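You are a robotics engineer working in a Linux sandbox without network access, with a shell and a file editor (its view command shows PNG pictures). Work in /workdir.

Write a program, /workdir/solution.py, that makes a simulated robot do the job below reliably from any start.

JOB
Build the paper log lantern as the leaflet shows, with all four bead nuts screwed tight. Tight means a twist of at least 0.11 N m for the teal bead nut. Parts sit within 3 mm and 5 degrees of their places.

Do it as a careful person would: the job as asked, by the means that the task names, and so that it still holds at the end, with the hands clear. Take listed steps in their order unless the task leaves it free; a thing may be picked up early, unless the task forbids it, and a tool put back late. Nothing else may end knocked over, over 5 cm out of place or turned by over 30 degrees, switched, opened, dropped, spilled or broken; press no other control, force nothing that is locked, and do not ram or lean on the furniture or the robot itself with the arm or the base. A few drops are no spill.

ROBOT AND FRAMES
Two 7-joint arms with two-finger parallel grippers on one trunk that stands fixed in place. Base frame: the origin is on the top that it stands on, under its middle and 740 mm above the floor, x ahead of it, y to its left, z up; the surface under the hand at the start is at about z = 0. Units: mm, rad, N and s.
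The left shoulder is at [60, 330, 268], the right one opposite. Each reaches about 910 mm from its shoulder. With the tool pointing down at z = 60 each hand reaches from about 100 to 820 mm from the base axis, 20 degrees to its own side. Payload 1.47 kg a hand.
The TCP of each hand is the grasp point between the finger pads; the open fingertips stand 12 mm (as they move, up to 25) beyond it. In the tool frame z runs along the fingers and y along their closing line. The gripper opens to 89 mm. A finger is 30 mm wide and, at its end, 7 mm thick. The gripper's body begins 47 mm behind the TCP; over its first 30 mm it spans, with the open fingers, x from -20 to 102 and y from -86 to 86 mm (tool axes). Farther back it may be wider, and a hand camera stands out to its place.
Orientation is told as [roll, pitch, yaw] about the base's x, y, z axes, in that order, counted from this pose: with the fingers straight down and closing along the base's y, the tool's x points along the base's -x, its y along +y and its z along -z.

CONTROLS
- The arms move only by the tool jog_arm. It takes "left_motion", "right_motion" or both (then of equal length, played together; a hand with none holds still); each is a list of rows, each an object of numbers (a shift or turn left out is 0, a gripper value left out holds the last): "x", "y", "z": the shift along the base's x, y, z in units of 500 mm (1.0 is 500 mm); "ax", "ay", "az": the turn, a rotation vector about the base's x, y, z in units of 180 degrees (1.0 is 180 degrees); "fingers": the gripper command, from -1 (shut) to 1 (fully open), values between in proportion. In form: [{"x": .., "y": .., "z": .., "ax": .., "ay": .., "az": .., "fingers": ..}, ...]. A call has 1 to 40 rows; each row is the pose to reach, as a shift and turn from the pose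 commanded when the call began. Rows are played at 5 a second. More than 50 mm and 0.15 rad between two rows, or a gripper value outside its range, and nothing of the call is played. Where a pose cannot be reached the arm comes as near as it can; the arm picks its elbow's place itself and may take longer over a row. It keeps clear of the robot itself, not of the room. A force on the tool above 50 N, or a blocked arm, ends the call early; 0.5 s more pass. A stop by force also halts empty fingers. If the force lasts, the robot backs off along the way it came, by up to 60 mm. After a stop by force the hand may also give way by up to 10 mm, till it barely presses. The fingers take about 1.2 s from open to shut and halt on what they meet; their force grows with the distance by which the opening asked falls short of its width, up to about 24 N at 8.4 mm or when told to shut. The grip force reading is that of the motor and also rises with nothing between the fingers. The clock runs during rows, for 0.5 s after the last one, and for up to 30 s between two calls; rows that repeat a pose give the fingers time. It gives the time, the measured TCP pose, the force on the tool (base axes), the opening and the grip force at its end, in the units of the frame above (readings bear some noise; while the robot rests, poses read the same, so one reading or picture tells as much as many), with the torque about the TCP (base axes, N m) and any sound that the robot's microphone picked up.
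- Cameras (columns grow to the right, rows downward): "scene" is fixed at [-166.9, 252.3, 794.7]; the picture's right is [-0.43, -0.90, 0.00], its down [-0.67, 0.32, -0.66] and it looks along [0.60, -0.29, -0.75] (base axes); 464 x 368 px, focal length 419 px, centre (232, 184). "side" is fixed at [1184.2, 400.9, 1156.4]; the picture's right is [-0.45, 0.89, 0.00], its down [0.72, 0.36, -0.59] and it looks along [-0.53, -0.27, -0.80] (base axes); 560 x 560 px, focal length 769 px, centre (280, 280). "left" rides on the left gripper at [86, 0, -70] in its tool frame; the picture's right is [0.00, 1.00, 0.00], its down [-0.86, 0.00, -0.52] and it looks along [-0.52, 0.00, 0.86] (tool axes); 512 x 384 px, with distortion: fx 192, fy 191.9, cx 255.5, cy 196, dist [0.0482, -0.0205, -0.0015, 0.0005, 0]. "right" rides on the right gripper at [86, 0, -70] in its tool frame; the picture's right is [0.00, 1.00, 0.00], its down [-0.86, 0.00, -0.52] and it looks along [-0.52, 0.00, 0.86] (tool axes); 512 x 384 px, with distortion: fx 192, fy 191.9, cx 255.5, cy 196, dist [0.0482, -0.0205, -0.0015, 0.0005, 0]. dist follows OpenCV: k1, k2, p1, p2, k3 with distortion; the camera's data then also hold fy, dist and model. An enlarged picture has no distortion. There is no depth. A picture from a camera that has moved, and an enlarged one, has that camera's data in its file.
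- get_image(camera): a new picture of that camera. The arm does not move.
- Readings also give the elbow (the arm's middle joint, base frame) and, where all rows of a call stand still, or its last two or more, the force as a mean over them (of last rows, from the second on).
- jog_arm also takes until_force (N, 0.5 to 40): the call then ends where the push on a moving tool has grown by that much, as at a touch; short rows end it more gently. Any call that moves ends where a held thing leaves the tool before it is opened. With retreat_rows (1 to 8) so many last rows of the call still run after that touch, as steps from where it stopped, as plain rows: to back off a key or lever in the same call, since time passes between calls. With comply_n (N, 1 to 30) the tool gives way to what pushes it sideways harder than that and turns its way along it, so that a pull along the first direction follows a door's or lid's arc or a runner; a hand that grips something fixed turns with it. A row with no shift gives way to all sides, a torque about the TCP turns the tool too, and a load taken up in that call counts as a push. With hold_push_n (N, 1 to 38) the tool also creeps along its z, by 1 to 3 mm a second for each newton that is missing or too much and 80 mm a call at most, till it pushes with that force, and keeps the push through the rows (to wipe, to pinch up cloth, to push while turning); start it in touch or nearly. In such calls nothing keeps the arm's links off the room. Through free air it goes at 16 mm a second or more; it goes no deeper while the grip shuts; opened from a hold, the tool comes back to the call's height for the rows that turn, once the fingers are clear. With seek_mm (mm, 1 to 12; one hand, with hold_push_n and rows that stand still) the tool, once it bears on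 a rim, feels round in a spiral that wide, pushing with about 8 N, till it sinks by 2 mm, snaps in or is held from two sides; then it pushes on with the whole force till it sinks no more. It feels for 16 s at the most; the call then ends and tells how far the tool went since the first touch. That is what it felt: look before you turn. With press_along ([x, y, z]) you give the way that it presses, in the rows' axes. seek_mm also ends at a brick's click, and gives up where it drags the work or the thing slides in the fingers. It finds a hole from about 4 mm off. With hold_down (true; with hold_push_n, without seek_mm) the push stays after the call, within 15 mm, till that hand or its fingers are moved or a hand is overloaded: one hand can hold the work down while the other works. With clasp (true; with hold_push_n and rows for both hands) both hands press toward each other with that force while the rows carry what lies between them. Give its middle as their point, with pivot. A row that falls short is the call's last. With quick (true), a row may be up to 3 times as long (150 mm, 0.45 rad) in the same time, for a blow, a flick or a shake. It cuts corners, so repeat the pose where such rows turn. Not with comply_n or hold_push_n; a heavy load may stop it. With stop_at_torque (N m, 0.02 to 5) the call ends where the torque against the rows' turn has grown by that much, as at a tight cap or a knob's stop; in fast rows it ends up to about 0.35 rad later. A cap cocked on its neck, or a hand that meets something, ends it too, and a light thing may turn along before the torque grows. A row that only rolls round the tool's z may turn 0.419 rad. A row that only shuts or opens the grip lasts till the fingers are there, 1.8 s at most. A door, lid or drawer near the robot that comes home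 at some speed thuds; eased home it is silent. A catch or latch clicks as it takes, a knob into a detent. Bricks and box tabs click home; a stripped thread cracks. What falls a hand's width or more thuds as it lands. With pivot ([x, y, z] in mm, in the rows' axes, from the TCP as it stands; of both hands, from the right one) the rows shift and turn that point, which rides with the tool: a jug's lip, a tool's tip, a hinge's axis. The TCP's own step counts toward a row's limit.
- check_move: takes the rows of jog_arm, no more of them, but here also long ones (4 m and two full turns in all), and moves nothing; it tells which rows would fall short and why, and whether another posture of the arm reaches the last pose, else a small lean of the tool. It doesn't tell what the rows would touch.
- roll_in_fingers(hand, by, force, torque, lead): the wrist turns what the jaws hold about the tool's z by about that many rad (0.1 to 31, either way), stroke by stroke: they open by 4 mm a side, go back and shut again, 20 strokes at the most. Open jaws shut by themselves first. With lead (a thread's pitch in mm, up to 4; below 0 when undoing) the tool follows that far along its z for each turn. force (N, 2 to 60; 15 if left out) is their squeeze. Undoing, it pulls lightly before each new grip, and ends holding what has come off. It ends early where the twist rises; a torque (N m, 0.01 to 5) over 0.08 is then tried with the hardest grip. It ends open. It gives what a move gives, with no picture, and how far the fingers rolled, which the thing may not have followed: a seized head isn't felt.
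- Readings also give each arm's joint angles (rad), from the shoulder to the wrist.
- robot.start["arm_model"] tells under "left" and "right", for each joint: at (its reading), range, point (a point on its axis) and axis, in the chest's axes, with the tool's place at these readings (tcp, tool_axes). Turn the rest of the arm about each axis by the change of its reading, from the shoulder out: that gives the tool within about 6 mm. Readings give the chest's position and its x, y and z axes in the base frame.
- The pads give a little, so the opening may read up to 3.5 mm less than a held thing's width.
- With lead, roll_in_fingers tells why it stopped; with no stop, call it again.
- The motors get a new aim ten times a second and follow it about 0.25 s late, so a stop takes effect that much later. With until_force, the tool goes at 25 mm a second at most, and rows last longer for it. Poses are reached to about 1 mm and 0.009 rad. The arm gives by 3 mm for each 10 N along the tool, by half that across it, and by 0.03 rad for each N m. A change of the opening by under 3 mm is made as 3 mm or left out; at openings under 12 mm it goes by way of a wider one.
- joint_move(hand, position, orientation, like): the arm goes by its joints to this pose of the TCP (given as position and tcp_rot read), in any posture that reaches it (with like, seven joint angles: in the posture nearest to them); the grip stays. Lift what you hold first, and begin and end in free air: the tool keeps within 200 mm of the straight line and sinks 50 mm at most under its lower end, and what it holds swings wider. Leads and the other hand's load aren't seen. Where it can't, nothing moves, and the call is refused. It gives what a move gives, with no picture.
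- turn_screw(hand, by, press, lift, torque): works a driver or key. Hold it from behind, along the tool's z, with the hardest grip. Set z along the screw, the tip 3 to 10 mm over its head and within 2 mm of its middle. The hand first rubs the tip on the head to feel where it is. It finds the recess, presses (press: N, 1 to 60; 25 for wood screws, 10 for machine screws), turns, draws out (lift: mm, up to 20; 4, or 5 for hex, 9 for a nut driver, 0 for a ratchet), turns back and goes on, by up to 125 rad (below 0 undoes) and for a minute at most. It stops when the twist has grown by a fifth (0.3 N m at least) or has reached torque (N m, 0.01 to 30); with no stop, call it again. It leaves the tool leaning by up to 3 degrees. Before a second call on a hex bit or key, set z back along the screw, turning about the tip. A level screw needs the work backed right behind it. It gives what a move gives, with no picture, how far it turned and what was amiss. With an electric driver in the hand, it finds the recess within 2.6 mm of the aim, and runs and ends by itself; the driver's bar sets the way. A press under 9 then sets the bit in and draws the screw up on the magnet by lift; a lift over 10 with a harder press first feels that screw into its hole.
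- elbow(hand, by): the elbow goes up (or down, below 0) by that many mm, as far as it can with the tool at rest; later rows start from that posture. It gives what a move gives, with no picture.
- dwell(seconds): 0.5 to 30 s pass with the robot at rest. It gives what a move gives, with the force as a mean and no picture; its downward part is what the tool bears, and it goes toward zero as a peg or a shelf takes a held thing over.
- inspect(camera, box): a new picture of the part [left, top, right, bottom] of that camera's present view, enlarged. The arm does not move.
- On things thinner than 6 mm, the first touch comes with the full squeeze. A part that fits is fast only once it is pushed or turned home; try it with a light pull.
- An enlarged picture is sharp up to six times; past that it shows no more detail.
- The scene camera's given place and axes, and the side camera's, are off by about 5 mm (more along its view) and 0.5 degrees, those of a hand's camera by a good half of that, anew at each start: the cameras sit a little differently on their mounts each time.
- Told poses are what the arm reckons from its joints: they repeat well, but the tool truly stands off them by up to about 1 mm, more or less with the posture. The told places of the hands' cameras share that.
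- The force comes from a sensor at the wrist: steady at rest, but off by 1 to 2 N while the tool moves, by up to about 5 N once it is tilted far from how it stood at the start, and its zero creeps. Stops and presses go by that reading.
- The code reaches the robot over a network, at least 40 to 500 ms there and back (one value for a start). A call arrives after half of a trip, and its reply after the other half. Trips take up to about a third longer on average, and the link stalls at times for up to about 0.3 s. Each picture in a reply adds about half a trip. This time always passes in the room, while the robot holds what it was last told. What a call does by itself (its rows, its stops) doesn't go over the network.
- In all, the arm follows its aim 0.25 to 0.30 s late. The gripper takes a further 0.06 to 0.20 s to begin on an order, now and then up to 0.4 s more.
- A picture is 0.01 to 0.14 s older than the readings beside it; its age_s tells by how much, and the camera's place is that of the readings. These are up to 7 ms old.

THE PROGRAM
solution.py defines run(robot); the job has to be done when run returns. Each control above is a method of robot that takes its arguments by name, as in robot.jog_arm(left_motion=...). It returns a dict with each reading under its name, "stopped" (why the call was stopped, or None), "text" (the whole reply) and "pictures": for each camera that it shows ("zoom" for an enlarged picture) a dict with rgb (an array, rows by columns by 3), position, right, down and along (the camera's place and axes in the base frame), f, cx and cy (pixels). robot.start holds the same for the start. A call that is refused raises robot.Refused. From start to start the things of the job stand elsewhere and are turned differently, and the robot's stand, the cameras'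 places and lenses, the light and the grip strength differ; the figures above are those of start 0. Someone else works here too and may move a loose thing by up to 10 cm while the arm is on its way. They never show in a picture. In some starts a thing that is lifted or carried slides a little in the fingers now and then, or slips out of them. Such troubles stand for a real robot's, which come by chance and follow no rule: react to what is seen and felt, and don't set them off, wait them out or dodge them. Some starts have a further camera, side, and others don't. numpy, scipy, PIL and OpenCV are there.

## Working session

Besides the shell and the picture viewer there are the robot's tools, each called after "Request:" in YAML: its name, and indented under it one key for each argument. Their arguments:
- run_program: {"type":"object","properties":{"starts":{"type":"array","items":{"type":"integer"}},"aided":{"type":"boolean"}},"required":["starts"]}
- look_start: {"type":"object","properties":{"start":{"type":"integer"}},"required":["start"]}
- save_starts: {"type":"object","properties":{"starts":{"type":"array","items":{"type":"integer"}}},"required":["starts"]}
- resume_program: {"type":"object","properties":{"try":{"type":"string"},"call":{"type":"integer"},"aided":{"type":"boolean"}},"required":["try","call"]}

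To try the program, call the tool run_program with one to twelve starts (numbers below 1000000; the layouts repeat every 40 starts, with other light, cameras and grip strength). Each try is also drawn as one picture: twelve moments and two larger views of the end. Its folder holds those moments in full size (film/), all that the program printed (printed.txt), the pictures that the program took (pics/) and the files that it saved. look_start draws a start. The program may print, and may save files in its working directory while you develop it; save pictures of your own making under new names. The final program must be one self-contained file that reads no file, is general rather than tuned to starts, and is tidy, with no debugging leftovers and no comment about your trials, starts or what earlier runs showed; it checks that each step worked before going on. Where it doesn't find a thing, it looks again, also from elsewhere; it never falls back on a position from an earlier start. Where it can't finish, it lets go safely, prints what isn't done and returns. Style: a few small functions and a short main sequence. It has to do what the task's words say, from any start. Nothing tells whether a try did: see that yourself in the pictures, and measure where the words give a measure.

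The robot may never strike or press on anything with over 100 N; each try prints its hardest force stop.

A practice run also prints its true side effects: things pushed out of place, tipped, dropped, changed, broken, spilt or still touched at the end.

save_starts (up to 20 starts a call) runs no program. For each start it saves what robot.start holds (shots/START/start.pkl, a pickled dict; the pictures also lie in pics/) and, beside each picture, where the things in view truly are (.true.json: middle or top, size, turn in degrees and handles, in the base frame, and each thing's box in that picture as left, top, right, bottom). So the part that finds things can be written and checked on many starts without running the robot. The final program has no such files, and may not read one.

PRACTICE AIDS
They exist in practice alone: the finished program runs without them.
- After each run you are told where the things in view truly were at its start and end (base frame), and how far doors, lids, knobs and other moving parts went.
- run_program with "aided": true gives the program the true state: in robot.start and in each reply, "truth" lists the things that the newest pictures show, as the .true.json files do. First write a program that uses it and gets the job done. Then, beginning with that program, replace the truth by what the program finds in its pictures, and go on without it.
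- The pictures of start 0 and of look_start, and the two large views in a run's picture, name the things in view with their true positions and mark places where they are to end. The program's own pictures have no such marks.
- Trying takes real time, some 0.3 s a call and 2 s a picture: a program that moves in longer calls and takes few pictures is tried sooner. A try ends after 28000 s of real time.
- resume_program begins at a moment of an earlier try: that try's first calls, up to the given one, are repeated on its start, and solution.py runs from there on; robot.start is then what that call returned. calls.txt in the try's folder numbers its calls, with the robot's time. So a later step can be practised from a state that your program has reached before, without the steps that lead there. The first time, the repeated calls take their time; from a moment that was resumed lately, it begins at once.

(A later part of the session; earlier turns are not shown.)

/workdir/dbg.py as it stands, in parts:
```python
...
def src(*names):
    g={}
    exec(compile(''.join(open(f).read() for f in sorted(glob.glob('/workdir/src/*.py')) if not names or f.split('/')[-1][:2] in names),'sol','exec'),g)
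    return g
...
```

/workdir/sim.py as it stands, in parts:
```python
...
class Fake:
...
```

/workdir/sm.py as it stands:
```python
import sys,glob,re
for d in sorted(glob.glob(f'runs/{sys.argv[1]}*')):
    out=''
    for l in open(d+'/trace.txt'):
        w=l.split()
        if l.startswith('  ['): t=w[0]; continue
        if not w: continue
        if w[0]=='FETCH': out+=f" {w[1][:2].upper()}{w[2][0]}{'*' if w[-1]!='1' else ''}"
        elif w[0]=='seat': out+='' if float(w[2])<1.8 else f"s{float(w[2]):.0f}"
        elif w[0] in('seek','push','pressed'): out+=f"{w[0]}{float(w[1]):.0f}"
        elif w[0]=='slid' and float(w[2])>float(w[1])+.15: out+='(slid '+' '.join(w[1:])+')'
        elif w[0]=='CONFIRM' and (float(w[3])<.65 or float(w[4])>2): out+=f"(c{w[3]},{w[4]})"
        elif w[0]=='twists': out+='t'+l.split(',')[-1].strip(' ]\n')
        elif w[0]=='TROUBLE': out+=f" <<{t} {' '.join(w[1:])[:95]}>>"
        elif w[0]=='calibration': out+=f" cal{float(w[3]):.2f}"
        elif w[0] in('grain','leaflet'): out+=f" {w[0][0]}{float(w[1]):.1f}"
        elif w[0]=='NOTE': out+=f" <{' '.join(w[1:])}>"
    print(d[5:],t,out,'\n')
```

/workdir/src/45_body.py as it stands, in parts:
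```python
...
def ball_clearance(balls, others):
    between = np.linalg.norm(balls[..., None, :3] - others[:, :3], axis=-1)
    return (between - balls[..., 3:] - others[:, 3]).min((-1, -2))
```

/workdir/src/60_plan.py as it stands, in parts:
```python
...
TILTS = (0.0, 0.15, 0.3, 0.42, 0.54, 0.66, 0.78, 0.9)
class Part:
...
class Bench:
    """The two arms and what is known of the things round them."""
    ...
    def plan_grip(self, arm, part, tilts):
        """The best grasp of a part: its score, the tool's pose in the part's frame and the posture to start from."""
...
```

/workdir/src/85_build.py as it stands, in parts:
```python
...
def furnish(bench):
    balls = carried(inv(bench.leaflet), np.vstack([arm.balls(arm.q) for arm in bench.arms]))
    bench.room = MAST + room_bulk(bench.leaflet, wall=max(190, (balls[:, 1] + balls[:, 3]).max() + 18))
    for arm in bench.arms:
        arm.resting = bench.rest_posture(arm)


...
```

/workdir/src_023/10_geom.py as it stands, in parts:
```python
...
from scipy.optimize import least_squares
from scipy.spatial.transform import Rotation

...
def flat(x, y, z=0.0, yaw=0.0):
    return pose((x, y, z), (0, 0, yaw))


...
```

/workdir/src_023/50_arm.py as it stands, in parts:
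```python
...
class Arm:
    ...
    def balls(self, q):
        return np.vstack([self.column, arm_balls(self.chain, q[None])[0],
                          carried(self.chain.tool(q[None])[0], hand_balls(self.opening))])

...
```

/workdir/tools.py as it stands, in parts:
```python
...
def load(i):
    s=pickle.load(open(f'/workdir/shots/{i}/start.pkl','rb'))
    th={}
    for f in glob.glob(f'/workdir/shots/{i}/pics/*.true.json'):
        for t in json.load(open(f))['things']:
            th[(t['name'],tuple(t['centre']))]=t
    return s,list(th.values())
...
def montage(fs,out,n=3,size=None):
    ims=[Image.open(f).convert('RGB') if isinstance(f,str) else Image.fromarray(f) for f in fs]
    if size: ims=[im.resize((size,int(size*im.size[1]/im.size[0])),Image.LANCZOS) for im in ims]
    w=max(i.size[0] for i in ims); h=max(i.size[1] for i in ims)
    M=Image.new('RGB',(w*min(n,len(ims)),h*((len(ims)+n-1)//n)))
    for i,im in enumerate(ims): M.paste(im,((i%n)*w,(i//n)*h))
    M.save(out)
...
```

Request:
run_program:
  starts: [42,54,49,50,51,53,55,56,57,1000,1004,1012]
  aided: true

```text
start 42: the program did not end by itself; ended at 541 s after 231 calls; force stops 0; side effects: none; picture: runs/024_start42/film.png
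truly, at the start (base frame, mm): lantern base middle [291.0, -268.0, 48.0], turned 39.0 degrees; battery tea light middle [30.0, -188.0, 18.0], turned -151.0 degrees; red card shade middle [583.0, -528.0, 30.0], turned -116.0 degrees; gold paper log middle [242.0, -77.0, 8.0], turned 44.0 degrees; gold paper log middle [158.0, -371.0, 8.0], turned -127.0 degrees; brown paper log middle [383.0, -383.0, 8.0], turned 68.0 degrees; brown paper log middle [353.0, -536.0, 8.0], turned 37.0 degrees; gold paper log middle [276.0, 53.0, 8.0], turned -123.0 degrees; gold paper log middle [125.0, -228.0, 8.0], turned 76.0 degrees; brown paper log middle [628.0, -396.0, 8.0], turned -139.0 degrees; brown paper log middle [488.0, -407.0, 8.0], turned 60.0 degrees; lantern top frame middle [441.0, -147.0, 30.0], turned -40.0 degrees; teal bead nut middle [178.0, -53.0, 11.0], turned -34.0 degrees; teal bead nut middle [308.0, -8.0, 11.0], turned 128.0 degrees; teal bead nut middle [588.0, -369.0, 11.0], turned 69.0 degrees; teal bead nut middle [481.0, -574.0, 11.0], turned 136.0 degrees
truly, at the end (base frame, mm): lantern base middle [423.0, -727.0, 48.0], turned -31.0 degrees; battery tea light middle [423.0, -728.0, 32.0], turned 74.0 degrees; red card shade middle [423.0, -728.0, 44.0], turned -146.0 degrees; gold paper log middle [399.0, -768.0, 22.0], turned -31.0 degrees; gold paper log middle [158.0, -371.0, 8.0], turned -127.0 degrees; brown paper log middle [383.0, -383.0, 8.0], turned 68.0 degrees; brown paper log middle [353.0, -536.0, 8.0], turned 37.0 degrees; gold paper log middle [446.0, -687.0, 22.0], turned 149.0 degrees; gold paper log middle [125.0, -228.0, 8.0], turned 76.0 degrees; brown paper log middle [464.0, -752.0, 38.0], turned -121.0 degrees;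 brown paper log middle [383.0, -703.0, 38.0], turned 59.0 degrees; lantern top frame middle [441.0, -147.0, 30.0], turned -40.0 degrees; teal bead nut middle [178.0, -53.0, 11.0], turned -34.0 degrees; teal bead nut middle [308.0, -8.0, 11.0], turned 128.0 degrees; teal bead nut middle [588.0, -369.0, 11.0], turned 69.0 degrees; teal bead nut middle [481.0, -574.0, 11.0], turned 136.0 degrees

start 54: the program ran to its end; ended at 517 s after 245 calls; force stops 0; side effects: none; picture: runs/024_start54/film.png
truly, at the start (base frame, mm): lantern base middle [519.0, 106.0, 48.0], turned 89.0 degrees; battery tea light middle [322.0, -192.0, 18.0], turned 70.0 degrees; red card shade middle [105.0, -17.0, 30.0], turned -168.0 degrees; gold paper log middle [857.0, 55.0, 8.0], turned -101.0 degrees; gold paper log middle [632.0, -28.0, 8.0], turned -100.0 degrees; brown paper log middle [368.0, 165.0, 8.0], turned -140.0 degrees; brown paper log middle [356.0, 14.0, 8.0], turned -114.0 degrees; gold paper log middle [752.0, -102.0, 8.0], turned -29.0 degrees; gold paper log middle [751.0, 115.0, 8.0], turned -124.0 degrees; brown paper log middle [232.0, 34.0, 8.0], turned -73.0 degrees; brown paper log middle [75.0, -136.0, 8.0], turned -154.0 degrees; lantern top frame middle [459.0, -164.0, 30.0], turned -92.0 degrees; teal bead nut middle [612.0, -160.0, 11.0], turned -157.0 degrees; teal bead nut middle [515.0, -66.0, 11.0], turned 20.0 degrees; teal bead nut middle [253.0, -80.0, 11.0], turned -130.0 degrees; teal bead nut middle [88.0, 70.0, 11.0], turned -45.0 degrees
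truly, at the end (base frame, mm): lantern base middle [520.0, 110.0, 48.0], turned 88.0 degrees; battery tea light middle [519.0, 111.0, 32.0], turned 114.0 degrees; red card shade middle [521.0, 110.0, 44.0], turned -126.0 degrees; gold paper log middle [857.0, 55.0, 8.0], turned -101.0 degrees; gold paper log middle [473.0, 112.0, 22.0], turned -92.0 degrees; brown paper log middle [521.0, 157.0, 38.0], turned 178.0 degrees; brown paper log middle [518.0, 63.0, 38.0], turned 178.0 degrees; gold paper log middle [473.0, 113.0, 54.0], turned -92.0 degrees; gold paper log middle [567.0, 108.0, 22.0], turned -92.0 degrees; brown paper log middle [232.0, 34.0, 8.0], turned -73.0 degrees; brown paper log middle [75.0, -136.0, 8.0], turned -154.0 degrees; lantern top frame middle [459.0, -164.0, 30.0], turned -92.0 degrees; teal bead nut middle [612.0, -160.0, 11.0], turned -157.0 degrees; teal bead nut middle [515.0, -66.0, 11.0], turned 20.0 degrees; teal bead nut middle [253.0, -80.0, 11.0], turned -130.0 degrees; teal bead nut middle [88.0, 70.0, 11.0], turned -45.0 degrees
trouble: no hand reaches a gold log
trouble: no hand reaches a gold log
trouble: no hand reaches a gold log
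trouble: no hand reaches a gold log
trouble: no hand reaches a gold log
trouble: no hand reaches a gold log
not done: gold log, brown log, brown log, top frame, bead nut, bead nut, bead nut, bead nut

start 49: the program ran to its end; ended at 1386 s after 709 calls; force stops 0; side effects: none; picture: runs/024_start49/film.png
truly, at the start (base frame, mm): lantern base middle [321.0, 268.0, 48.0], turned -136.0 degrees; battery tea light middle [520.0, 463.0, 18.0], turned -21.0 degrees; red card shade middle [122.0, -53.0, 30.0], turned 67.0 degrees; gold paper log middle [400.0, 342.0, 8.0], turned -43.0 degrees; gold paper log middle [416.0, 390.0, 8.0], turned -46.0 degrees; brown paper log middle [196.0, 137.0, 8.0], turned -51.0 degrees; brown paper log middle [247.0, -82.0, 8.0], turned -127.0 degrees; gold paper log middle [432.0, 457.0, 8.0], turned 132.0 degrees; gold paper log middle [544.0, 205.0, 8.0], turned -88.0 degrees; brown paper log middle [251.0, 398.0, 8.0], turned -122.0 degrees; brown paper log middle [41.0, 155.0, 8.0], turned -163.0 degrees; lantern top frame middle [433.0, 119.0, 30.0], turned -36.0 degrees; teal bead nut middle [584.0, 299.0, 11.0], turned -71.0 degrees; teal bead nut middle [494.0, 297.0, 11.0], turned -160.0 degrees; teal bead nut middle [333.0, 60.0, 11.0], turned -69.0 degrees; teal bead nut middle [202.0, 20.0, 11.0], turned 123.0 degrees
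truly, at the end (base frame, mm): lantern base middle [302.0, 269.0, 48.0], turned -147.0 degrees; red card shade middle [302.0, 268.0, 44.0], turned 102.0 degrees; gold paper log middle [328.0, 230.0, 54.0], turned -147.0 degrees; gold paper log middle [276.0, 308.0, 54.0], turned -147.0 degrees; brown paper log middle [341.0, 294.0, 38.0], turned 123.0 degrees; brown paper log middle [263.0, 243.0, 38.0], turned -57.0 degrees; gold paper log middle [276.0, 308.0, 22.0], turned 33.0 degrees; gold paper log middle [327.0, 230.0, 22.0], turned -147.0 degrees; brown paper log middle [340.0, 295.0, 70.0], turned 123.0 degrees; brown paper log middle [262.0, 243.0, 70.0], turned 123.0 degrees; lantern top frame middle [302.0, 269.0, 108.0], turned 33.0 degrees; teal bead nut middle [367.0, 255.0, 95.0], turned -7.0 degrees; teal bead nut middle [288.0, 204.0, 95.0], turned 149.0 degrees; teal bead nut middle [315.0, 334.0, 95.0], turned -43.0 degrees; teal bead nut middle [236.0, 282.0, 95.0], turned 106.0 degrees; ball of twine middle [215.0, -407.0, 35.0], turned -121.0 degrees
trouble: the fingers did not shut on the tea light
the lantern is built

start 50: the program did not end by itself; ended at 216 s after 117 calls; force stops 0; side effects: none; picture: runs/024_start50/film.png
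truly, at the start (base frame, mm): lantern base middle [460.0, 74.0, 48.0], turned -162.0 degrees; battery tea light middle [523.0, -56.0, 18.0], turned 2.0 degrees; red card shade middle [112.0, -49.0, 30.0], turned 5.0 degrees; gold paper log middle [588.0, 165.0, 8.0], turned -85.0 degrees; gold paper log middle [753.0, -120.0, 8.0], turned -15.0 degrees; brown paper log middle [324.0, -131.0, 8.0], turned -83.0 degrees; brown paper log middle [321.0, 28.0, 8.0], turned -94.0 degrees; gold paper log middle [631.0, 20.0, 8.0], turned -40.0 degrees; gold paper log middle [786.0, 4.0, 8.0], turned -56.0 degrees; brown paper log middle [263.0, -50.0, 8.0], turned -77.0 degrees; brown paper log middle [170.0, 122.0, 8.0], turned -24.0 degrees; lantern top frame middle [445.0, -179.0, 30.0], turned 0.0 degrees; teal bead nut middle [603.0, -138.0, 11.0], turned -61.0 degrees; teal bead nut middle [631.0, -216.0, 11.0], turned 99.0 degrees; teal bead nut middle [205.0, -100.0, 11.0], turned 42.0 degrees; teal bead nut middle [273.0, 87.0, 11.0], turned 58.0 degrees
truly, at the end (base frame, mm): lantern base middle [460.0, 74.0, 48.0], turned -162.0 degrees; battery tea light middle [460.0, 73.0, 32.0], turned 15.0 degrees; red card shade middle [460.0, 74.0, 44.0], turned 82.0 degrees; gold paper log middle [446.0, 118.0, 22.0], turned -163.0 degrees; gold paper log middle [753.0, -120.0, 8.0], turned -15.0 degrees; brown paper log middle [324.0, -131.0, 8.0], turned -83.0 degrees; brown paper log middle [321.0, 28.0, 8.0], turned -94.0 degrees; gold paper log middle [695.0, -9.0, 8.0], turned -42.0 degrees; gold paper log middle [786.0, 4.0, 8.0], turned -56.0 degrees; brown paper log middle [263.0, -50.0, 8.0], turned -77.0 degrees; brown paper log middle [170.0,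 122.0, 8.0], turned -24.0 degrees; lantern top frame middle [445.0, -179.0, 30.0], turned 0.0 degrees; teal bead nut middle [603.0, -138.0, 11.0], turned -61.0 degrees; teal bead nut middle [631.0, -216.0, 11.0], turned 99.0 degrees; teal bead nut middle [205.0, -100.0, 11.0], turned 42.0 degrees; teal bead nut middle [273.0, 87.0, 11.0], turned 58.0 degrees
trouble: the hand did not get to its place (stopped in row 9 (left hand): the force on the tool changed by as much as was asked; the commanded pose now lies on the row's line, as far along as the tool got)
trouble: the gold log is out of this hand's reach

start 51: the program did not end by itself; ended at 250 s after 143 calls; force stops 0; side effects: none; picture: runs/024_start51/film.png
truly, at the start (base frame, mm): lantern base middle [222.0, -121.0, 48.0], turned -93.0 degrees; battery tea light middle [367.0, -234.0, 18.0], turned 85.0 degrees; red card shade middle [443.0, -234.0, 30.0], turned -74.0 degrees; gold paper log middle [219.0, 29.0, 8.0], turned -4.0 degrees; gold paper log middle [301.0, 106.0, 8.0], turned -31.0 degrees; brown paper log middle [236.0, -224.0, 8.0], turned 3.0 degrees; brown paper log middle [226.0, -270.0, 8.0], turned 0.0 degrees; gold paper log middle [70.0, 152.0, 8.0], turned -86.0 degrees; gold paper log middle [433.0, 83.0, 8.0], turned -76.0 degrees; brown paper log middle [409.0, -356.0, 8.0], turned -32.0 degrees; brown paper log middle [178.0, -455.0, 8.0], turned 145.0 degrees; lantern top frame middle [385.0, -100.0, 30.0], turned -90.0 degrees; teal bead nut middle [388.0, 213.0, 11.0], turned -120.0 degrees; teal bead nut middle [140.0, 197.0, 11.0], turned -153.0 degrees; teal bead nut middle [192.0, -337.0, 11.0], turned -31.0 degrees; teal bead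 nut middle [285.0, -328.0, 11.0], turned 111.0 degrees
truly, at the end (base frame, mm): lantern base middle [222.0, -121.0, 48.0], turned -92.0 degrees; battery tea light middle [223.0, -121.0, 32.0], turned 122.0 degrees; red card shade middle [222.0, -121.0, 44.0], turned -31.0 degrees; gold paper log middle [219.0, 29.0, 8.0], turned -4.0 degrees; gold paper log middle [269.0, -123.0, 22.0], turned -93.0 degrees; brown paper log middle [236.0, -224.0, 8.0], turned 3.0 degrees; brown paper log middle [226.0, -270.0, 8.0], turned 0.0 degrees; gold paper log middle [70.0, 152.0, 8.0], turned -86.0 degrees; gold paper log middle [176.0, -119.0, 22.0], turned -92.0 degrees; brown paper log middle [220.0, -167.0, 38.0], turned -2.0 degrees; brown paper log middle [178.0, -455.0, 8.0], turned 145.0 degrees; lantern top frame middle [385.0, -100.0, 30.0], turned -90.0 degrees; teal bead nut middle [388.0, 213.0, 11.0], turned -120.0 degrees; teal bead nut middle [140.0, 197.0, 11.0], turned -153.0 degrees; teal bead nut middle [192.0, -337.0, 11.0], turned -31.0 degrees; teal bead nut middle [285.0, -328.0, 11.0], turned 111.0 degrees

start 53: the program did not end by itself; ended at 403 s after 214 calls; force stops 0; side effects: none; picture: runs/024_start53/film.png
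truly, at the start (base frame, mm): lantern base middle [384.0, 100.0, 48.0], turned -83.0 degrees; battery tea light middle [529.0, -180.0, 18.0], turned 15.0 degrees; red card shade middle [183.0, -90.0, 30.0], turned -20.0 degrees; gold paper log middle [517.0, 112.0, 8.0], turned -80.0 degrees; gold paper log middle [580.0, 73.0, 8.0], turned -75.0 degrees; brown paper log middle [175.0, -196.0, 8.0], turned -11.0 degrees; brown paper log middle [268.0, -60.0, 8.0], turned -102.0 degrees; gold paper log middle [668.0, -58.0, 8.0], turned -171.0 degrees; gold paper log middle [736.0, 176.0, 8.0], turned -87.0 degrees; brown paper log middle [417.0, -8.0, 8.0], turned 173.0 degrees; brown paper log middle [213.0, 116.0, 8.0], turned -68.0 degrees; lantern top frame middle [396.0, -147.0, 30.0], turned 47.0 degrees; teal bead nut middle [623.0, -204.0, 11.0], turned -13.0 degrees; teal bead nut middle [708.0, 40.0, 11.0], turned 97.0 degrees; teal bead nut middle [51.0, 88.0, 11.0], turned -92.0 degrees; teal bead nut middle [121.0, 147.0, 11.0], turned 89.0 degrees
truly, at the end (base frame, mm): lantern base middle [384.0, 100.0, 48.0], turned -83.0 degrees; battery tea light middle [384.0, 100.0, 32.0], turned 52.0 degrees; red card shade middle [385.0, 100.0, 44.0], turned 32.0 degrees; gold paper log middle [431.0, 106.0, 54.0], turned -83.0 degrees; gold paper log middle [337.0, 94.0, 22.0], turned -83.0 degrees; brown paper log middle [378.0, 147.0, 38.0], turned 7.0 degrees; brown paper log middle [390.0, 54.0, 38.0], turned 7.0 degrees; gold paper log middle [338.0, 94.0, 54.0], turned -82.0 degrees; gold paper log middle [431.0, 106.0, 22.0], turned -83.0 degrees; brown paper log middle [417.0, -8.0, 8.0], turned 173.0 degrees; brown paper log middle [213.0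, 116.0, 8.0], turned -68.0 degrees; lantern top frame middle [396.0, -147.0, 30.0], turned 47.0 degrees; teal bead nut middle [623.0, -204.0, 11.0], turned -13.0 degrees; teal bead nut middle [708.0, 40.0, 11.0], turned 97.0 degrees; teal bead nut middle [51.0, 88.0, 11.0], turned -92.0 degrees; teal bead nut middle [121.0, 147.0, 11.0], turned 89.0 degrees

start 55: the program ran to its end; ended at 1378 s after 693 calls; force stops 0; side effects: none; picture: runs/024_start55/film.png
truly, at the start (base frame, mm): lantern base middle [413.0, 94.0, 48.0], turned -158.0 degrees; battery tea light middle [767.0, -127.0, 18.0], turned -86.0 degrees; red card shade middle [597.0, -90.0, 30.0], turned 114.0 degrees; gold paper log middle [554.0, 108.0, 8.0], turned -76.0 degrees; gold paper log middle [654.0, 63.0, 8.0], turned 112.0 degrees; brown paper log middle [224.0, -158.0, 8.0], turned -108.0 degrees; brown paper log middle [287.0, 12.0, 8.0], turned -76.0 degrees; gold paper log middle [722.0, -45.0, 8.0], turned 18.0 degrees; gold paper log middle [755.0, 88.0, 8.0], turned -64.0 degrees; brown paper log middle [203.0, 5.0, 8.0], turned -96.0 degrees; brown paper log middle [107.0, -143.0, 8.0], turned 75.0 degrees; lantern top frame middle [455.0, -145.0, 30.0], turned 8.0 degrees; teal bead nut middle [683.0, -220.0, 11.0], turned -53.0 degrees; teal bead nut middle [629.0, -215.0, 11.0], turned -60.0 degrees; teal bead nut middle [137.0, 120.0, 11.0], turned -115.0 degrees; teal bead nut middle [329.0, -106.0, 11.0], turned 151.0 degrees
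truly, at the end (base frame, mm): lantern base middle [403.0, 90.0, 48.0], turned -161.0 degrees; battery tea light middle [403.0, 90.0, 32.0], turned -52.0 degrees; red card shade middle [404.0, 91.0, 44.0], turned 133.0 degrees; gold paper log middle [388.0, 134.0, 22.0], turned 19.0 degrees; gold paper log middle [419.0, 46.0, 22.0], turned 20.0 degrees; brown paper log middle [359.0, 75.0, 38.0], turned -71.0 degrees; brown paper log middle [359.0, 75.0, 70.0], turned -71.0 degrees; gold paper log middle [419.0, 47.0, 54.0], turned 19.0 degrees; gold paper log middle [388.0, 134.0, 54.0], turned -161.0 degrees; brown paper log middle [447.0, 106.0, 38.0], turned -71.0 degrees; brown paper log middle [447.0, 106.0, 70.0], turned 109.0 degrees; lantern top frame middle [403.0, 91.0, 108.0], turned 19.0 degrees; teal bead nut middle [463.0, 61.0, 95.0], turned -37.0 degrees; teal bead nut middle [343.0, 119.0, 95.0], turned -43.0 degrees; teal bead nut middle [374.0, 30.0, 95.0], turned -100.0 degrees; teal bead nut middle [432.0, 150.0, 95.0], turned 170.0 degrees
the lantern is built

start 56: the program did not end by itself; ended at 534 s after 273 calls; force stops 0; side effects: none; picture: runs/024_start56/film.png
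truly, at the start (base frame, mm): lantern base middle [447.0, 117.0, 48.0], turned 16.0 degrees; battery tea light middle [825.0, 4.0, 18.0], turned -8.0 degrees; red card shade middle [583.0, -146.0, 30.0], turned 172.0 degrees; gold paper log middle [574.0, 86.0, 8.0], turned -103.0 degrees; gold paper log middle [693.0, -31.0, 8.0], turned 126.0 degrees; brown paper log middle [324.0, -48.0, 8.0], turned -85.0 degrees; brown paper log middle [293.0, 121.0, 8.0], turned -74.0 degrees; gold paper log middle [585.0, 250.0, 8.0], turned -105.0 degrees; gold paper log middle [687.0, 129.0, 8.0], turned 86.0 degrees; brown paper log middle [133.0, 143.0, 8.0], turned 173.0 degrees; brown paper log middle [100.0, -118.0, 8.0], turned -110.0 degrees; lantern top frame middle [447.0, -100.0, 30.0], turned -149.0 degrees; teal bead nut middle [724.0, -161.0, 11.0], turned 51.0 degrees; teal bead nut middle [666.0, -128.0, 11.0], turned 130.0 degrees; teal bead nut middle [195.0, -44.0, 11.0], turned -108.0 degrees; teal bead nut middle [249.0, -43.0, 11.0], turned -51.0 degrees
truly, at the end (base frame, mm): lantern base middle [447.0, 117.0, 48.0], turned 16.0 degrees; battery tea light middle [447.0, 117.0, 32.0], turned -67.0 degrees; red card shade middle [447.0, 117.0, 44.0], turned -157.0 degrees; gold paper log middle [435.0, 162.0, 22.0], turned 15.0 degrees; gold paper log middle [459.0, 72.0, 22.0], turned -164.0 degrees; brown paper log middle [324.0, -48.0, 8.0], turned -85.0 degrees; brown paper log middle [492.0, 130.0, 38.0], turned -75.0 degrees; gold paper log middle [460.0, 72.0, 54.0], turned -164.0 degrees; gold paper log middle [434.0, 162.0, 54.0], turned 16.0 degrees; brown paper log middle [402.0, 105.0, 38.0], turned 105.0 degrees; brown paper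 log middle [402.0, 104.0, 70.0], turned -74.0 degrees; lantern top frame middle [447.0, -100.0, 30.0], turned -149.0 degrees; teal bead nut middle [724.0, -161.0, 11.0], turned 51.0 degrees; teal bead nut middle [666.0, -128.0, 11.0], turned 130.0 degrees; teal bead nut middle [195.0, -44.0, 11.0], turned -108.0 degrees; teal bead nut middle [249.0, -43.0, 11.0], turned -51.0 degrees

start 57: the program ran to its end; ended at 1232 s after 681 calls; force stops 0; side effects: none; picture: runs/024_start57/film.png
truly, at the start (base frame, mm): lantern base middle [457.0, 126.0, 48.0], turned -108.0 degrees; battery tea light middle [682.0, 46.0, 18.0], turned 81.0 degrees; red card shade middle [75.0, -161.0, 30.0], turned -114.0 degrees; gold paper log middle [466.0, -14.0, 8.0], turned 160.0 degrees; gold paper log middle [561.0, -154.0, 8.0], turned 94.0 degrees; brown paper log middle [343.0, 51.0, 8.0], turned -86.0 degrees; brown paper log middle [262.0, 143.0, 8.0], turned 54.0 degrees; gold paper log middle [710.0, -183.0, 8.0], turned 171.0 degrees; gold paper log middle [791.0, 84.0, 8.0], turned 30.0 degrees; brown paper log middle [231.0, -193.0, 8.0], turned 1.0 degrees; brown paper log middle [229.0, -57.0, 8.0], turned -115.0 degrees; lantern top frame middle [438.0, -152.0, 30.0], turned -108.0 degrees; teal bead nut middle [640.0, -27.0, 11.0], turned 48.0 degrees; teal bead nut middle [577.0, -14.0, 11.0], turned -1.0 degrees; teal bead nut middle [106.0, 32.0, 11.0], turned -70.0 degrees; teal bead nut middle [214.0, 41.0, 11.0], turned 62.0 degrees
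truly, at the end (base frame, mm): lantern base middle [461.0, 137.0, 48.0], turned -129.0 degrees; battery tea light middle [462.0, 136.0, 32.0], turned 57.0 degrees; red card shade middle [462.0, 136.0, 44.0], turned -78.0 degrees; gold paper log middle [425.0, 166.0, 22.0], turned -128.0 degrees; gold paper log middle [498.0, 107.0, 22.0], turned 51.0 degrees; brown paper log middle [490.0, 174.0, 38.0], turned -39.0 degrees; brown paper log middle [432.0, 101.0, 70.0], turned -39.0 degrees; gold paper log middle [425.0, 166.0, 54.0], turned -129.0 degrees; gold paper log middle [498.0, 108.0, 54.0], turned 51.0 degrees; brown paper log middle [432.0, 100.0, 38.0], turned -39.0 degrees; brown paper log middle [490.0, 173.0, 70.0], turned -39.0 degrees; lantern top frame middle [462.0, 138.0, 108.0], turned -129.0 degrees; teal bead nut middle [469.0, 71.0, 95.0], turned 34.0 degrees; teal bead nut middle [454.0, 203.0, 95.0], turned 116.0 degrees; teal bead nut middle [528.0, 144.0, 95.0], turned -49.0 degrees; teal bead nut middle [395.0, 130.0, 95.0], turned 30.0 degrees
trouble: the shade is gone from its place
the lantern is built

start 1000: the program ran to its end; ended at 525 s after 317 calls; force stops 0; side effects: none; picture: runs/024_start1000/film.png
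truly, at the start (base frame, mm): lantern base middle [436.0, 95.0, 48.0], turned -93.0 degrees; battery tea light middle [690.0, -94.0, 18.0], turned -56.0 degrees; red card shade middle [376.0, -111.0, 30.0], turned -133.0 degrees; gold paper log middle [564.0, 28.0, 8.0], turned -86.0 degrees; gold paper log middle [629.0, 29.0, 8.0], turned -91.0 degrees; brown paper log middle [330.0, 27.0, 8.0], turned -89.0 degrees; brown paper log middle [262.0, 27.0, 8.0], turned -63.0 degrees; gold paper log middle [686.0, 80.0, 8.0], turned -92.0 degrees; gold paper log middle [800.0, 130.0, 8.0], turned 32.0 degrees; brown paper log middle [286.0, -117.0, 8.0], turned -117.0 degrees; brown paper log middle [142.0, -10.0, 8.0], turned 153.0 degrees; lantern top frame middle [510.0, -139.0, 30.0], turned -76.0 degrees; teal bead nut middle [631.0, -76.0, 11.0], turned -13.0 degrees; teal bead nut middle [638.0, 140.0, 11.0], turned 149.0 degrees; teal bead nut middle [376.0, 204.0, 11.0], turned 128.0 degrees; teal bead nut middle [98.0, -123.0, 11.0], turned 178.0 degrees
truly, at the end (base frame, mm): lantern base middle [436.0, 95.0, 48.0], turned -93.0 degrees; battery tea light middle [241.0, 155.0, 13.0], turned -118.0 degrees; red card shade middle [376.0, -110.0, 30.0], turned -122.0 degrees; gold paper log middle [210.0, 166.0, 8.0], turned -58.0 degrees; gold paper log middle [282.0, 211.0, 9.0], turned -59.0 degrees; brown paper log middle [330.0, 27.0, 8.0], turned -89.0 degrees; brown paper log middle [512.0, 318.0, 8.0], turned -30.0 degrees; gold paper log middle [656.0, 330.0, 8.0], turned -54.0 degrees; gold paper log middle [800.0, 130.0, 8.0], turned 32.0 degrees; brown paper log middle [286.0, -117.0, 8.0], turned -117.0 degrees; brown paper log middle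 [142.0, -10.0, 8.0], turned 153.0 degrees; lantern top frame middle [541.0, -105.0, 30.0], turned -60.0 degrees; teal bead nut middle [126.0, 212.0, 11.0], turned -9.0 degrees; teal bead nut middle [660.0, 148.0, 11.0], turned 160.0 degrees; teal bead nut middle [98.0, 217.0, 11.0], turned 159.0 degrees; teal bead nut middle [98.0, -123.0, 11.0], turned 178.0 degrees

start 1004: the program ran to its end; ended at 502 s after 308 calls; force stops 0; side effects: none; picture: runs/024_start1004/film.png
truly, at the start (base frame, mm): lantern base middle [439.0, 31.0, 48.0], turned -178.0 degrees; battery tea light middle [845.0, -92.0, 18.0], turned -49.0 degrees; red card shade middle [302.0, -91.0, 30.0], turned -82.0 degrees; gold paper log middle [747.0, 156.0, 8.0], turned 146.0 degrees; gold paper log middle [671.0, -116.0, 8.0], turned 178.0 degrees; brown paper log middle [110.0, -127.0, 8.0], turned -34.0 degrees; brown paper log middle [292.0, 138.0, 8.0], turned -125.0 degrees; gold paper log middle [520.0, 209.0, 8.0], turned -60.0 degrees; gold paper log middle [762.0, -17.0, 8.0], turned -180.0 degrees; brown paper log middle [266.0, -1.0, 8.0], turned -29.0 degrees; brown paper log middle [287.0, -159.0, 8.0], turned 175.0 degrees; lantern top frame middle [478.0, -126.0, 30.0], turned -179.0 degrees; teal bead nut middle [549.0, 41.0, 11.0], turned 154.0 degrees; teal bead nut middle [649.0, -34.0, 11.0], turned -148.0 degrees; teal bead nut middle [168.0, -14.0, 11.0], turned -33.0 degrees; teal bead nut middle [179.0, 117.0, 11.0], turned 174.0 degrees
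truly, at the end (base frame, mm): lantern base middle [439.0, 31.0, 48.0], turned -178.0 degrees; battery tea light middle [845.0, -92.0, 18.0], turned -49.0 degrees; red card shade middle [595.0, 247.0, 27.0], turned 1.0 degrees; gold paper log middle [747.0, 156.0, 8.0], turned 146.0 degrees; gold paper log middle [625.0, -203.0, 8.0], turned 176.0 degrees; brown paper log middle [289.0, 1.0, 8.0], turned -22.0 degrees; brown paper log middle [292.0, 138.0, 8.0], turned -125.0 degrees; gold paper log middle [520.0, 209.0, 8.0], turned -60.0 degrees; gold paper log middle [762.0, -17.0, 8.0], turned -180.0 degrees; brown paper log middle [372.0, 285.0, 8.0], turned 28.0 degrees; brown paper log middle [319.0, -144.0, 8.0], turned 179.0 degrees; lantern top frame middle [143.0, -164.0, 30.0], turned -180.0 degrees; teal bead nut middle [441.0, 155.0, 11.0], turned 157.0 degrees; teal bead nut middle [237.0, 217.0, 11.0], turned -103.0 degrees; teal bead nut middle [168.0, -57.0, 11.0], turned -52.0 degrees; teal bead nut middle [90.0, 61.0, 11.0], turned 174.0 degrees

start 1012: the program ran to its end; ended at 629 s after 362 calls; force stops 0; side effects: none; picture: runs/024_start1012/film.png
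truly, at the start (base frame, mm): lantern base middle [407.0, 153.0, 48.0], turned -40.0 degrees; battery tea light middle [305.0, -6.0, 18.0], turned 3.0 degrees; red card shade middle [552.0, -160.0, 30.0], turned -89.0 degrees; gold paper log middle [698.0, 161.0, 8.0], turned -58.0 degrees; gold paper log middle [694.0, -206.0, 8.0], turned -132.0 degrees; brown paper log middle [109.0, -46.0, 8.0], turned -74.0 degrees; brown paper log middle [252.0, 110.0, 8.0], turned -96.0 degrees; gold paper log middle [554.0, 104.0, 8.0], turned 118.0 degrees; gold paper log middle [681.0, 23.0, 8.0], turned -169.0 degrees; brown paper log middle [225.0, -126.0, 8.0], turned 41.0 degrees; brown paper log middle [169.0, 69.0, 8.0], turned -82.0 degrees; lantern top frame middle [440.0, -110.0, 30.0], turned 3.0 degrees; teal bead nut middle [559.0, -50.0, 11.0], turned 150.0 degrees; teal bead nut middle [511.0, 0.0, 11.0], turned -27.0 degrees; teal bead nut middle [408.0, -221.0, 11.0], turned 87.0 degrees; teal bead nut middle [329.0, -85.0, 11.0], turned 177.0 degrees
truly, at the end (base frame, mm): lantern base middle [407.0, 153.0, 48.0], turned -40.0 degrees; battery tea light middle [374.0, 66.0, 19.0], turned 92.0 degrees; red card shade middle [549.0, -163.0, 27.0], turned -110.0 degrees; gold paper log middle [698.0, 161.0, 8.0], turned -58.0 degrees; gold paper log middle [701.0, -182.0, 8.0], turned -120.0 degrees; brown paper log middle [109.0, -46.0, 8.0], turned -74.0 degrees; brown paper log middle [261.0, 16.0, 8.0], turned -88.0 degrees; gold paper log middle [537.0, 42.0, 8.0], turned 121.0 degrees; gold paper log middle [681.0, 23.0, 8.0], turned -169.0 degrees; brown paper log middle [225.0, -126.0, 8.0], turned 41.0 degrees; brown paper log middle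 [113.0, 160.0, 8.0], turned -90.0 degrees; lantern top frame middle [443.0, -12.0, 37.0], turned -15.0 degrees; teal bead nut middle [576.0, -129.0, 11.0], turned 151.0 degrees; teal bead nut middle [207.0, 234.0, 11.0], turned 22.0 degrees; teal bead nut middle [408.0, -221.0, 11.0], turned 87.0 degrees; teal bead nut middle [329.0, -85.0, 11.0], turned 177.0 degrees
```

```bash
cd /workdir; tail -2 runs/024_start{42,50,51}/printed.txt | cut -c1-200; tail -qn1 runs/024_start{42,50,51,53,56}/trace.txt | cut -c1-120; dmesg 2>/dev/null | tail -3; free -m; python sm.py 024 | grep -v "^$" | cut -c1-520; grep -h "DROP\|TROUBLE" runs/024_start10*/trace.txt | cut -c1-110
```

```text
  [540.6] l joint_move   ->  p=[137.3, -207.2, 176.9] r=[-0.038, -0.143, -1.826] F=[0.1, -0.4, -0.2] M=[0.04, 0.06, 0.01
   CONFIRM gold 0 0.94 0.9
   CONFIRM brown 0 0.97 0.7
   CONFIRM gold 0 0.96 0.1
   CONFIRM brown 0 0.95 0.3
               total        used        free      shared  buff/cache   available
Mem:            3984         340        3535          13         333        3644
Swap:              0           0           0
024_start1000 [525.3]  l7.2 cal0.86 cal0.82 <<[282.2] the hand did not get to its place (stopped in row 7 (right hand): the held thing left the tool;>> <<[508.6] the hand did not get to its place (None)>> 
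024_start1004 [501.6]  l7.2 cal0.83 cal0.79 <<[125.2] the fingers did not shut on the bead nut>> <<[485.4] the hand did not get to its place (None)>> 
024_start1012 [628.4]  l8.3 cal0.86 cal0.84 <<[315.3] the hand did not get to its place (None)>> <<[481.4] the bead nut is out of this hand's reach>> <<[485.5] joint_move was refused: it found no way there; nothing moved>> 
024_start42 [540.6]  l6.3 cal0.87 cal0.88 LIl* LIr g3.1 SHr GOr GOr BRr BRr GOl* 
024_start49 [1386.2]  l5.7 cal0.86 cal0.82 LIl <<[95.6] the fingers did not shut on the tea light>> LIls2seek-0 g1.9 SHl(c0.26,3.3) GOls8push-0 GOl BRl BRr GOls18seek-10 GOl BRr BRl* BRl(slid 0.81 0.98 [0.4 0.1 0.9]) FRl(slid 0.51 0.9 [-0.5 -0.6 2.9]) NUls4seek-0t0.22 NUlt0.2 NUrs5seek-0t0.2 NUls4seek-0t0.23 
024_start50 [215.5]  l7.0 cal0.83 cal0.84 LIr(slid 0.82 0.98 [-0.9 0.4 -1.9]) g2.3 SHl GOl <<[175.6] the hand did not get to its place (stopped in row 9 (left hand): the force on the tool changed >> GOl <<[181.7] the gold log is out of this hand's reach>> GOl 
024_start51 [249.2]  l6.1 cal0.84 cal0.86 LIr g0.4 SHr GOr GOr BRr 
024_start53 [402.4]  l8.7 cal0.85 cal0.84 LIr g0.3 SHl GOl GOl BRl BRl GOr GOr 
024_start54 [517.4]  l8.7 cal0.84 cal0.84 LIls3seek0 g0.4 SHl GOl GOl* GOl BRl BRl GOr* GOr <<[506.2] no hand reaches a gold log>> <<[506.2] no hand reaches a gold log>> <<[506.2] no hand reaches a gold log>> <<[506.2] no hand reaches a gold log>> <<[506.2] no hand reaches a gold log>> <<[506.2] no hand reaches a gold log>> 
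024_start55 [1377.5]  l7.7 cal0.84 cal0.86 LIr* LIr g2.0 SHr GOr GOl BRl BRl GOl* GOl GOr* GOr BRrs18seek-10 BRl FRl NUls4seek-0t0.21 NUrs5seek-0t0.18 NUr(slid 0.75 0.96 [-0.2 -1.1 1.6])t0.22 NUrs3seek-1t0.2 
024_start56 [532.7]  l8.0 cal0.83 cal0.89 LIr* LIr g2.2 SHr GOr GOr BRr BRr GOl GOl BRls18push-0 
024_start57 [1232.3]  l6.9 cal0.86 cal0.87 LIl g1.9 SHl* SHl <<[188.3] the shade is gone from its place>>(c0.14,4.6) SHl GOls18push0 GOl BRl BRl GOr GOr* GOr BRr BRl FRl NUls4seek-0t0.22 NUls3push0t0.17 NUls5seek-0t0.23 NUls5seek-0t0.27 
DROP nut 60 100 ([-48.0, 0.0], 12.0, [25.0, 25.0, 22.0], 125)
DROP nut 150 100 ([-61.0, 70.0], 11.0, [25.0, 25.0, 22.0], 0)
DROP nut 150 225 ([-115.0, 42.0], 11.0, [25.0, 25.0, 22.0], 0)
DROP gold 60 100 ([16.0, 16.0], 9.0, [128.0, 18.0, 16.0], 45)
DROP gold 150 100 ([16.0, 16.0], 9.0, [128.0, 18.0, 16.0], 45)
DROP gold 150 225 ([40.0, 60.0], 8.0, [128.0, 18.0, 16.0], 180)
DROP light 60 100 ([-50.0, -15.0], 13.0, [38.0, 38.0, 35.0], 134)
TROUBLE the hand did not get to its place (stopped in row 7 (right hand): the held thing left the tool; the co
DROP nut 60 100 ([7.0, -22.0], 11.0, [25.0, 25.0, 22.0], 0)
DROP nut 150 100 ([-16.0, -12.0], 11.0, [25.0, 25.0, 22.0], 0)
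DROP nut 150 225 ([69.0, -22.0], 11.0, [25.0, 25.0, 22.0], 0)
DROP brown 60 100 ([8.0, -14.0], 8.0, [128.0, 18.0, 16.0], 0)
DROP brown 150 100 ([5.0, 23.0], 8.0, [128.0, 18.0, 16.0], 0)
DROP brown 150 225 ([21.0, 48.0], 8.0, [128.0, 18.0, 16.0], 0)
DROP frame 60 100 ([5.0, -2.0], 30.0, [128.0, 128.0, 60.0], 0)
DROP frame 150 100 ([-17.0, -23.0], 30.0, [128.0, 128.0, 60.0], 0)
TROUBLE the hand did not get to its place (None)
DROP nut 60 100 ([4.0, -29.0], 11.0, [25.0, 25.0, 22.0], 0)
DROP nut 150 100 ([-79.0, -54.0], 11.0, [25.0, 25.0, 22.0], 0)
TROUBLE the fingers did not shut on the bead nut
DROP gold 60 100 ([8.0, 11.0], 8.0, [128.0, 18.0, 16.0], 0)
DROP gold 150 100 ([-10.0, 8.0], 8.0, [128.0, 18.0, 16.0], 0)
DROP gold 150 225 ([-18.0, -58.0], 8.0, [128.0, 18.0, 16.0], 180)
DROP shade 60 100 ([7.0, -13.0], 30.0, [54.0, 54.0, 60.0], 0)
DROP shade 150 100 ([16.0, -54.0], 27.0, [54.0, 54.0, 60.0], 90)
DROP nut 60 100 ([0.0, -9.0], 11.0, [25.0, 25.0, 22.0], 0)
DROP nut 150 100 ([-4.0, 1.0], 11.0, [25.0, 25.0, 22.0], 0)
DROP nut 150 225 ([11.0, -20.0], 11.0, [25.0, 25.0, 22.0], 0)
DROP brown 60 100 ([-8.0, 1.0], 8.0, [128.0, 18.0, 16.0], 0)
DROP brown 150 100 ([8.0, 27.0], 8.0, [128.0, 18.0, 16.0], 0)
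DROP brown 150 225 ([27.0, 6.0], 8.0, [128.0, 18.0, 16.0], 0)
DROP frame 60 100 ([-5.0, 1.0], 30.0, [128.0, 128.0, 60.0], 0)
DROP frame 150 100 ([-4.0, 9.0], 30.0, [128.0, 128.0, 60.0], 0)
TROUBLE the hand did not get to its place (None)
DROP nut 60 100 ([-8.0, 0.0], 11.0, [25.0, 25.0, 22.0], 0)
DROP nut 150 100 ([-88.0, 42.0], 11.0, [25.0, 25.0, 22.0], 0)
DROP nut 150 225 ([5.0, 39.0], 11.0, [25.0, 25.0, 22.0], 0)
DROP gold 60 100 ([-15.0, -28.0], 8.0, [128.0, 18.0, 16.0], 180)
DROP gold 150 100 ([-71.0, 35.0], 8.0, [128.0, 18.0, 16.0], 0)
TROUBLE the hand did not get to its place (None)
DROP light 60 100 ([-18.0, -8.0], 18.0, [38.0, 38.0, 35.0], 0)
DROP light 150 100 ([7.0, 10.0], 18.0, [38.0, 38.0, 35.0], 0)
DROP light 150 225 ([56.0, 7.0], 19.0, [38.0, 38.0, 35.0], 90)
DROP shade 60 100 ([0.0, -5.0], 30.0, [54.0, 54.0, 60.0], 0)
DROP shade 150 100 ([-53.0, -8.0], 27.0, [54.0, 54.0, 60.0], 90)
DROP nut 60 100 ([-1.0, 1.0], 11.0, [25.0, 25.0, 22.0], 0)
TROUBLE the bead nut is out of this hand's reach
TROUBLE joint_move was refused: it found no way there; nothing moved
DROP brown 60 100 ([-39.0, 15.0], 8.0, [128.0, 18.0, 16.0], 180)
DROP brown 150 100 ([-13.0, -22.0], 8.0, [128.0, 18.0, 16.0], 0)
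DROP brown 150 225 ([34.0, -29.0], 8.0, [128.0, 18.0, 16.0], 0)
DROP frame 60 100 ([-3.0, -3.0], 30.0, [128.0, 128.0, 60.0], 0)
DROP frame 150 100 ([-2.0, 8.0], 30.0, [128.0, 128.0, 60.0], 0)
DROP frame 150 225 ([-9.0, 43.0], 37.0, [128.0, 128.0, 60.0], 7)tail: option used in invalid context -- 2
```

```bash
cd /workdir && grep -h twists runs/024_start*/trace.txt | cut -c1-100; cat > t6.py <<'E'
from sim import *
import tracemalloc,time
s,th=load(14); f=Fake(s); b=f.b=Bench(f); b.leaflet=L[14]; furnish(b)
p=Part('gold',flat(400,0,0,1)); b.loose=[p]
tracemalloc.start(); t=time.time(); b.plan_grip(b.arms[0],p,TILTS); print('peak MB',tracemalloc.get_traced_memory()[1]/1e6,time.time()-t); tracemalloc.stop()
for dx in (0,5,10,20,30):
  o=[]
  for yaw in (72,79,86):
    p=Part('gold',flat(857+dx,55,0,np.radians(yaw))); b.loose=[p]
    o.append(''.join(str(int(bool(b.plan_grip(a,p,TILTS)))) for a in b.arms))
  print(dx,o)
E
python t6.py
python - <<'E'
def sub(f,a,b,n=1):
    s=open('/workdir/src/'+f).read(); assert a in s,(f,a); open('/workdir/src/'+f,'w').write(s.replace(a,b) if n==0 else s.replace(a,b,n))
sub('10_geom.py','from scipy.spatial.transform','from scipy.spatial.distance import cdist\nfrom scipy.spatial.transform')
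sub('45_body.py','''    between = np.linalg.norm(balls[..., None, :3] - others[:, :3], axis=-1)
    return (between - balls[..., 3:] - others[:, 3]).min((-1, -2))''','''    """The least gap between a set of balls and the others, for each set."""
    return np.array([(cdist(each[:, :3], others[:, :3]) - each[:, 3:] - others[:, 3]).min() for each in balls])''')
E
python t6.py | head -1
```

```text
   twists -0.01 10.9 [0.1, 0.16, 0.15, 0.22]
   twists 0.0 9.4 [0.13, 0.18, 0.2]
   twists 0.01 5.8 [0.12, 0.09, 0.14, 0.19, 0.2]
   twists 0.0 8.1 [0.1, 0.14, 0.16, 0.23]
   twists 0.0 8.9 [0.14, 0.17, 0.21]
   twists 0.01 7.6 [0.05, 0.11, 0.12, 0.17, 0.18]
   twists 0.01 7.6 [0.12, 0.17, 0.22]
   twists 0.01 5.3 [0.16, 0.13, 0.08, 0.2]
   twists -0.01 8.7 [0.15, 0.13, 0.19, 0.22]
   twists -0.01 8.9 [0.08, 0.11, 0.12, 0.18, 0.15, 0.17]
   twists -0.01 8.7 [0.18, 0.12, 0.14, 0.23]
   twists -0.02 6.9 [0.12, 0.13, 0.17, 0.27]
peak MB 3610.211914 10.801954984664917
0 ['01', '01', '10']
5 ['01', '01', '10']
10 ['01', '00', '00']
20 ['00', '00', '00']
30 ['00', '00', '00']
peak MB 167.249737 4.807544469833374
```

```bash
cd /workdir && cat > t7.py <<'E'
from tools import *
out=[]
for st in (1000,1004,1012):
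    fs=sorted(glob.glob(f'runs/024_start{st}/pics/*.png'),key=lambda f:int(f.split('/')[-1].split('_')[0]))
    for a,b,c in zip(fs,fs[1:],fs[2:]):
        if b.endswith('scene.png') and c.endswith('zoom.png') and int(b.split('/')[-1].split('_')[0])>20: out.append((a,c)); print(a,c)
montage([c for a,c in out],'pics/m.png',4,400)
pickle.dump(out,open('toppled.pkl','wb'))
E
python t7.py; ls runs/024_start1000/pics | sed -n 1,12p | tr '\n' ' '
```

```text
runs/024_start1000/pics/046_right.png runs/024_start1000/pics/048_zoom.png
runs/024_start1000/pics/111_right.png runs/024_start1000/pics/113_zoom.png
runs/024_start1000/pics/132_right.png runs/024_start1000/pics/134_zoom.png
runs/024_start1000/pics/157_left.png runs/024_start1000/pics/159_zoom.png
runs/024_start1000/pics/181_right.png runs/024_start1000/pics/183_zoom.png
runs/024_start1004/pics/134_right.png runs/024_start1004/pics/136_zoom.png
runs/024_start1004/pics/178_left.png runs/024_start1004/pics/180_zoom.png
runs/024_start1012/pics/148_right.png runs/024_start1012/pics/150_zoom.png
runs/024_start1012/pics/238_right.png runs/024_start1012/pics/240_zoom.png
runs/024_start1012/pics/272_right.png runs/024_start1012/pics/274_zoom.png
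runs/024_start1012/pics/315_right.png runs/024_start1012/pics/317_zoom.png
runs/024_start1012/pics/396_right.png runs/024_start1012/pics/398_zoom.png
000_left.json 000_left.png 000_right.json 000_right.png 000_scene.json 000_scene.png 000_side.json 000_side.png 004_zoom.json 004_zoom.png 007_zoom.json 007_zoom.png 
```

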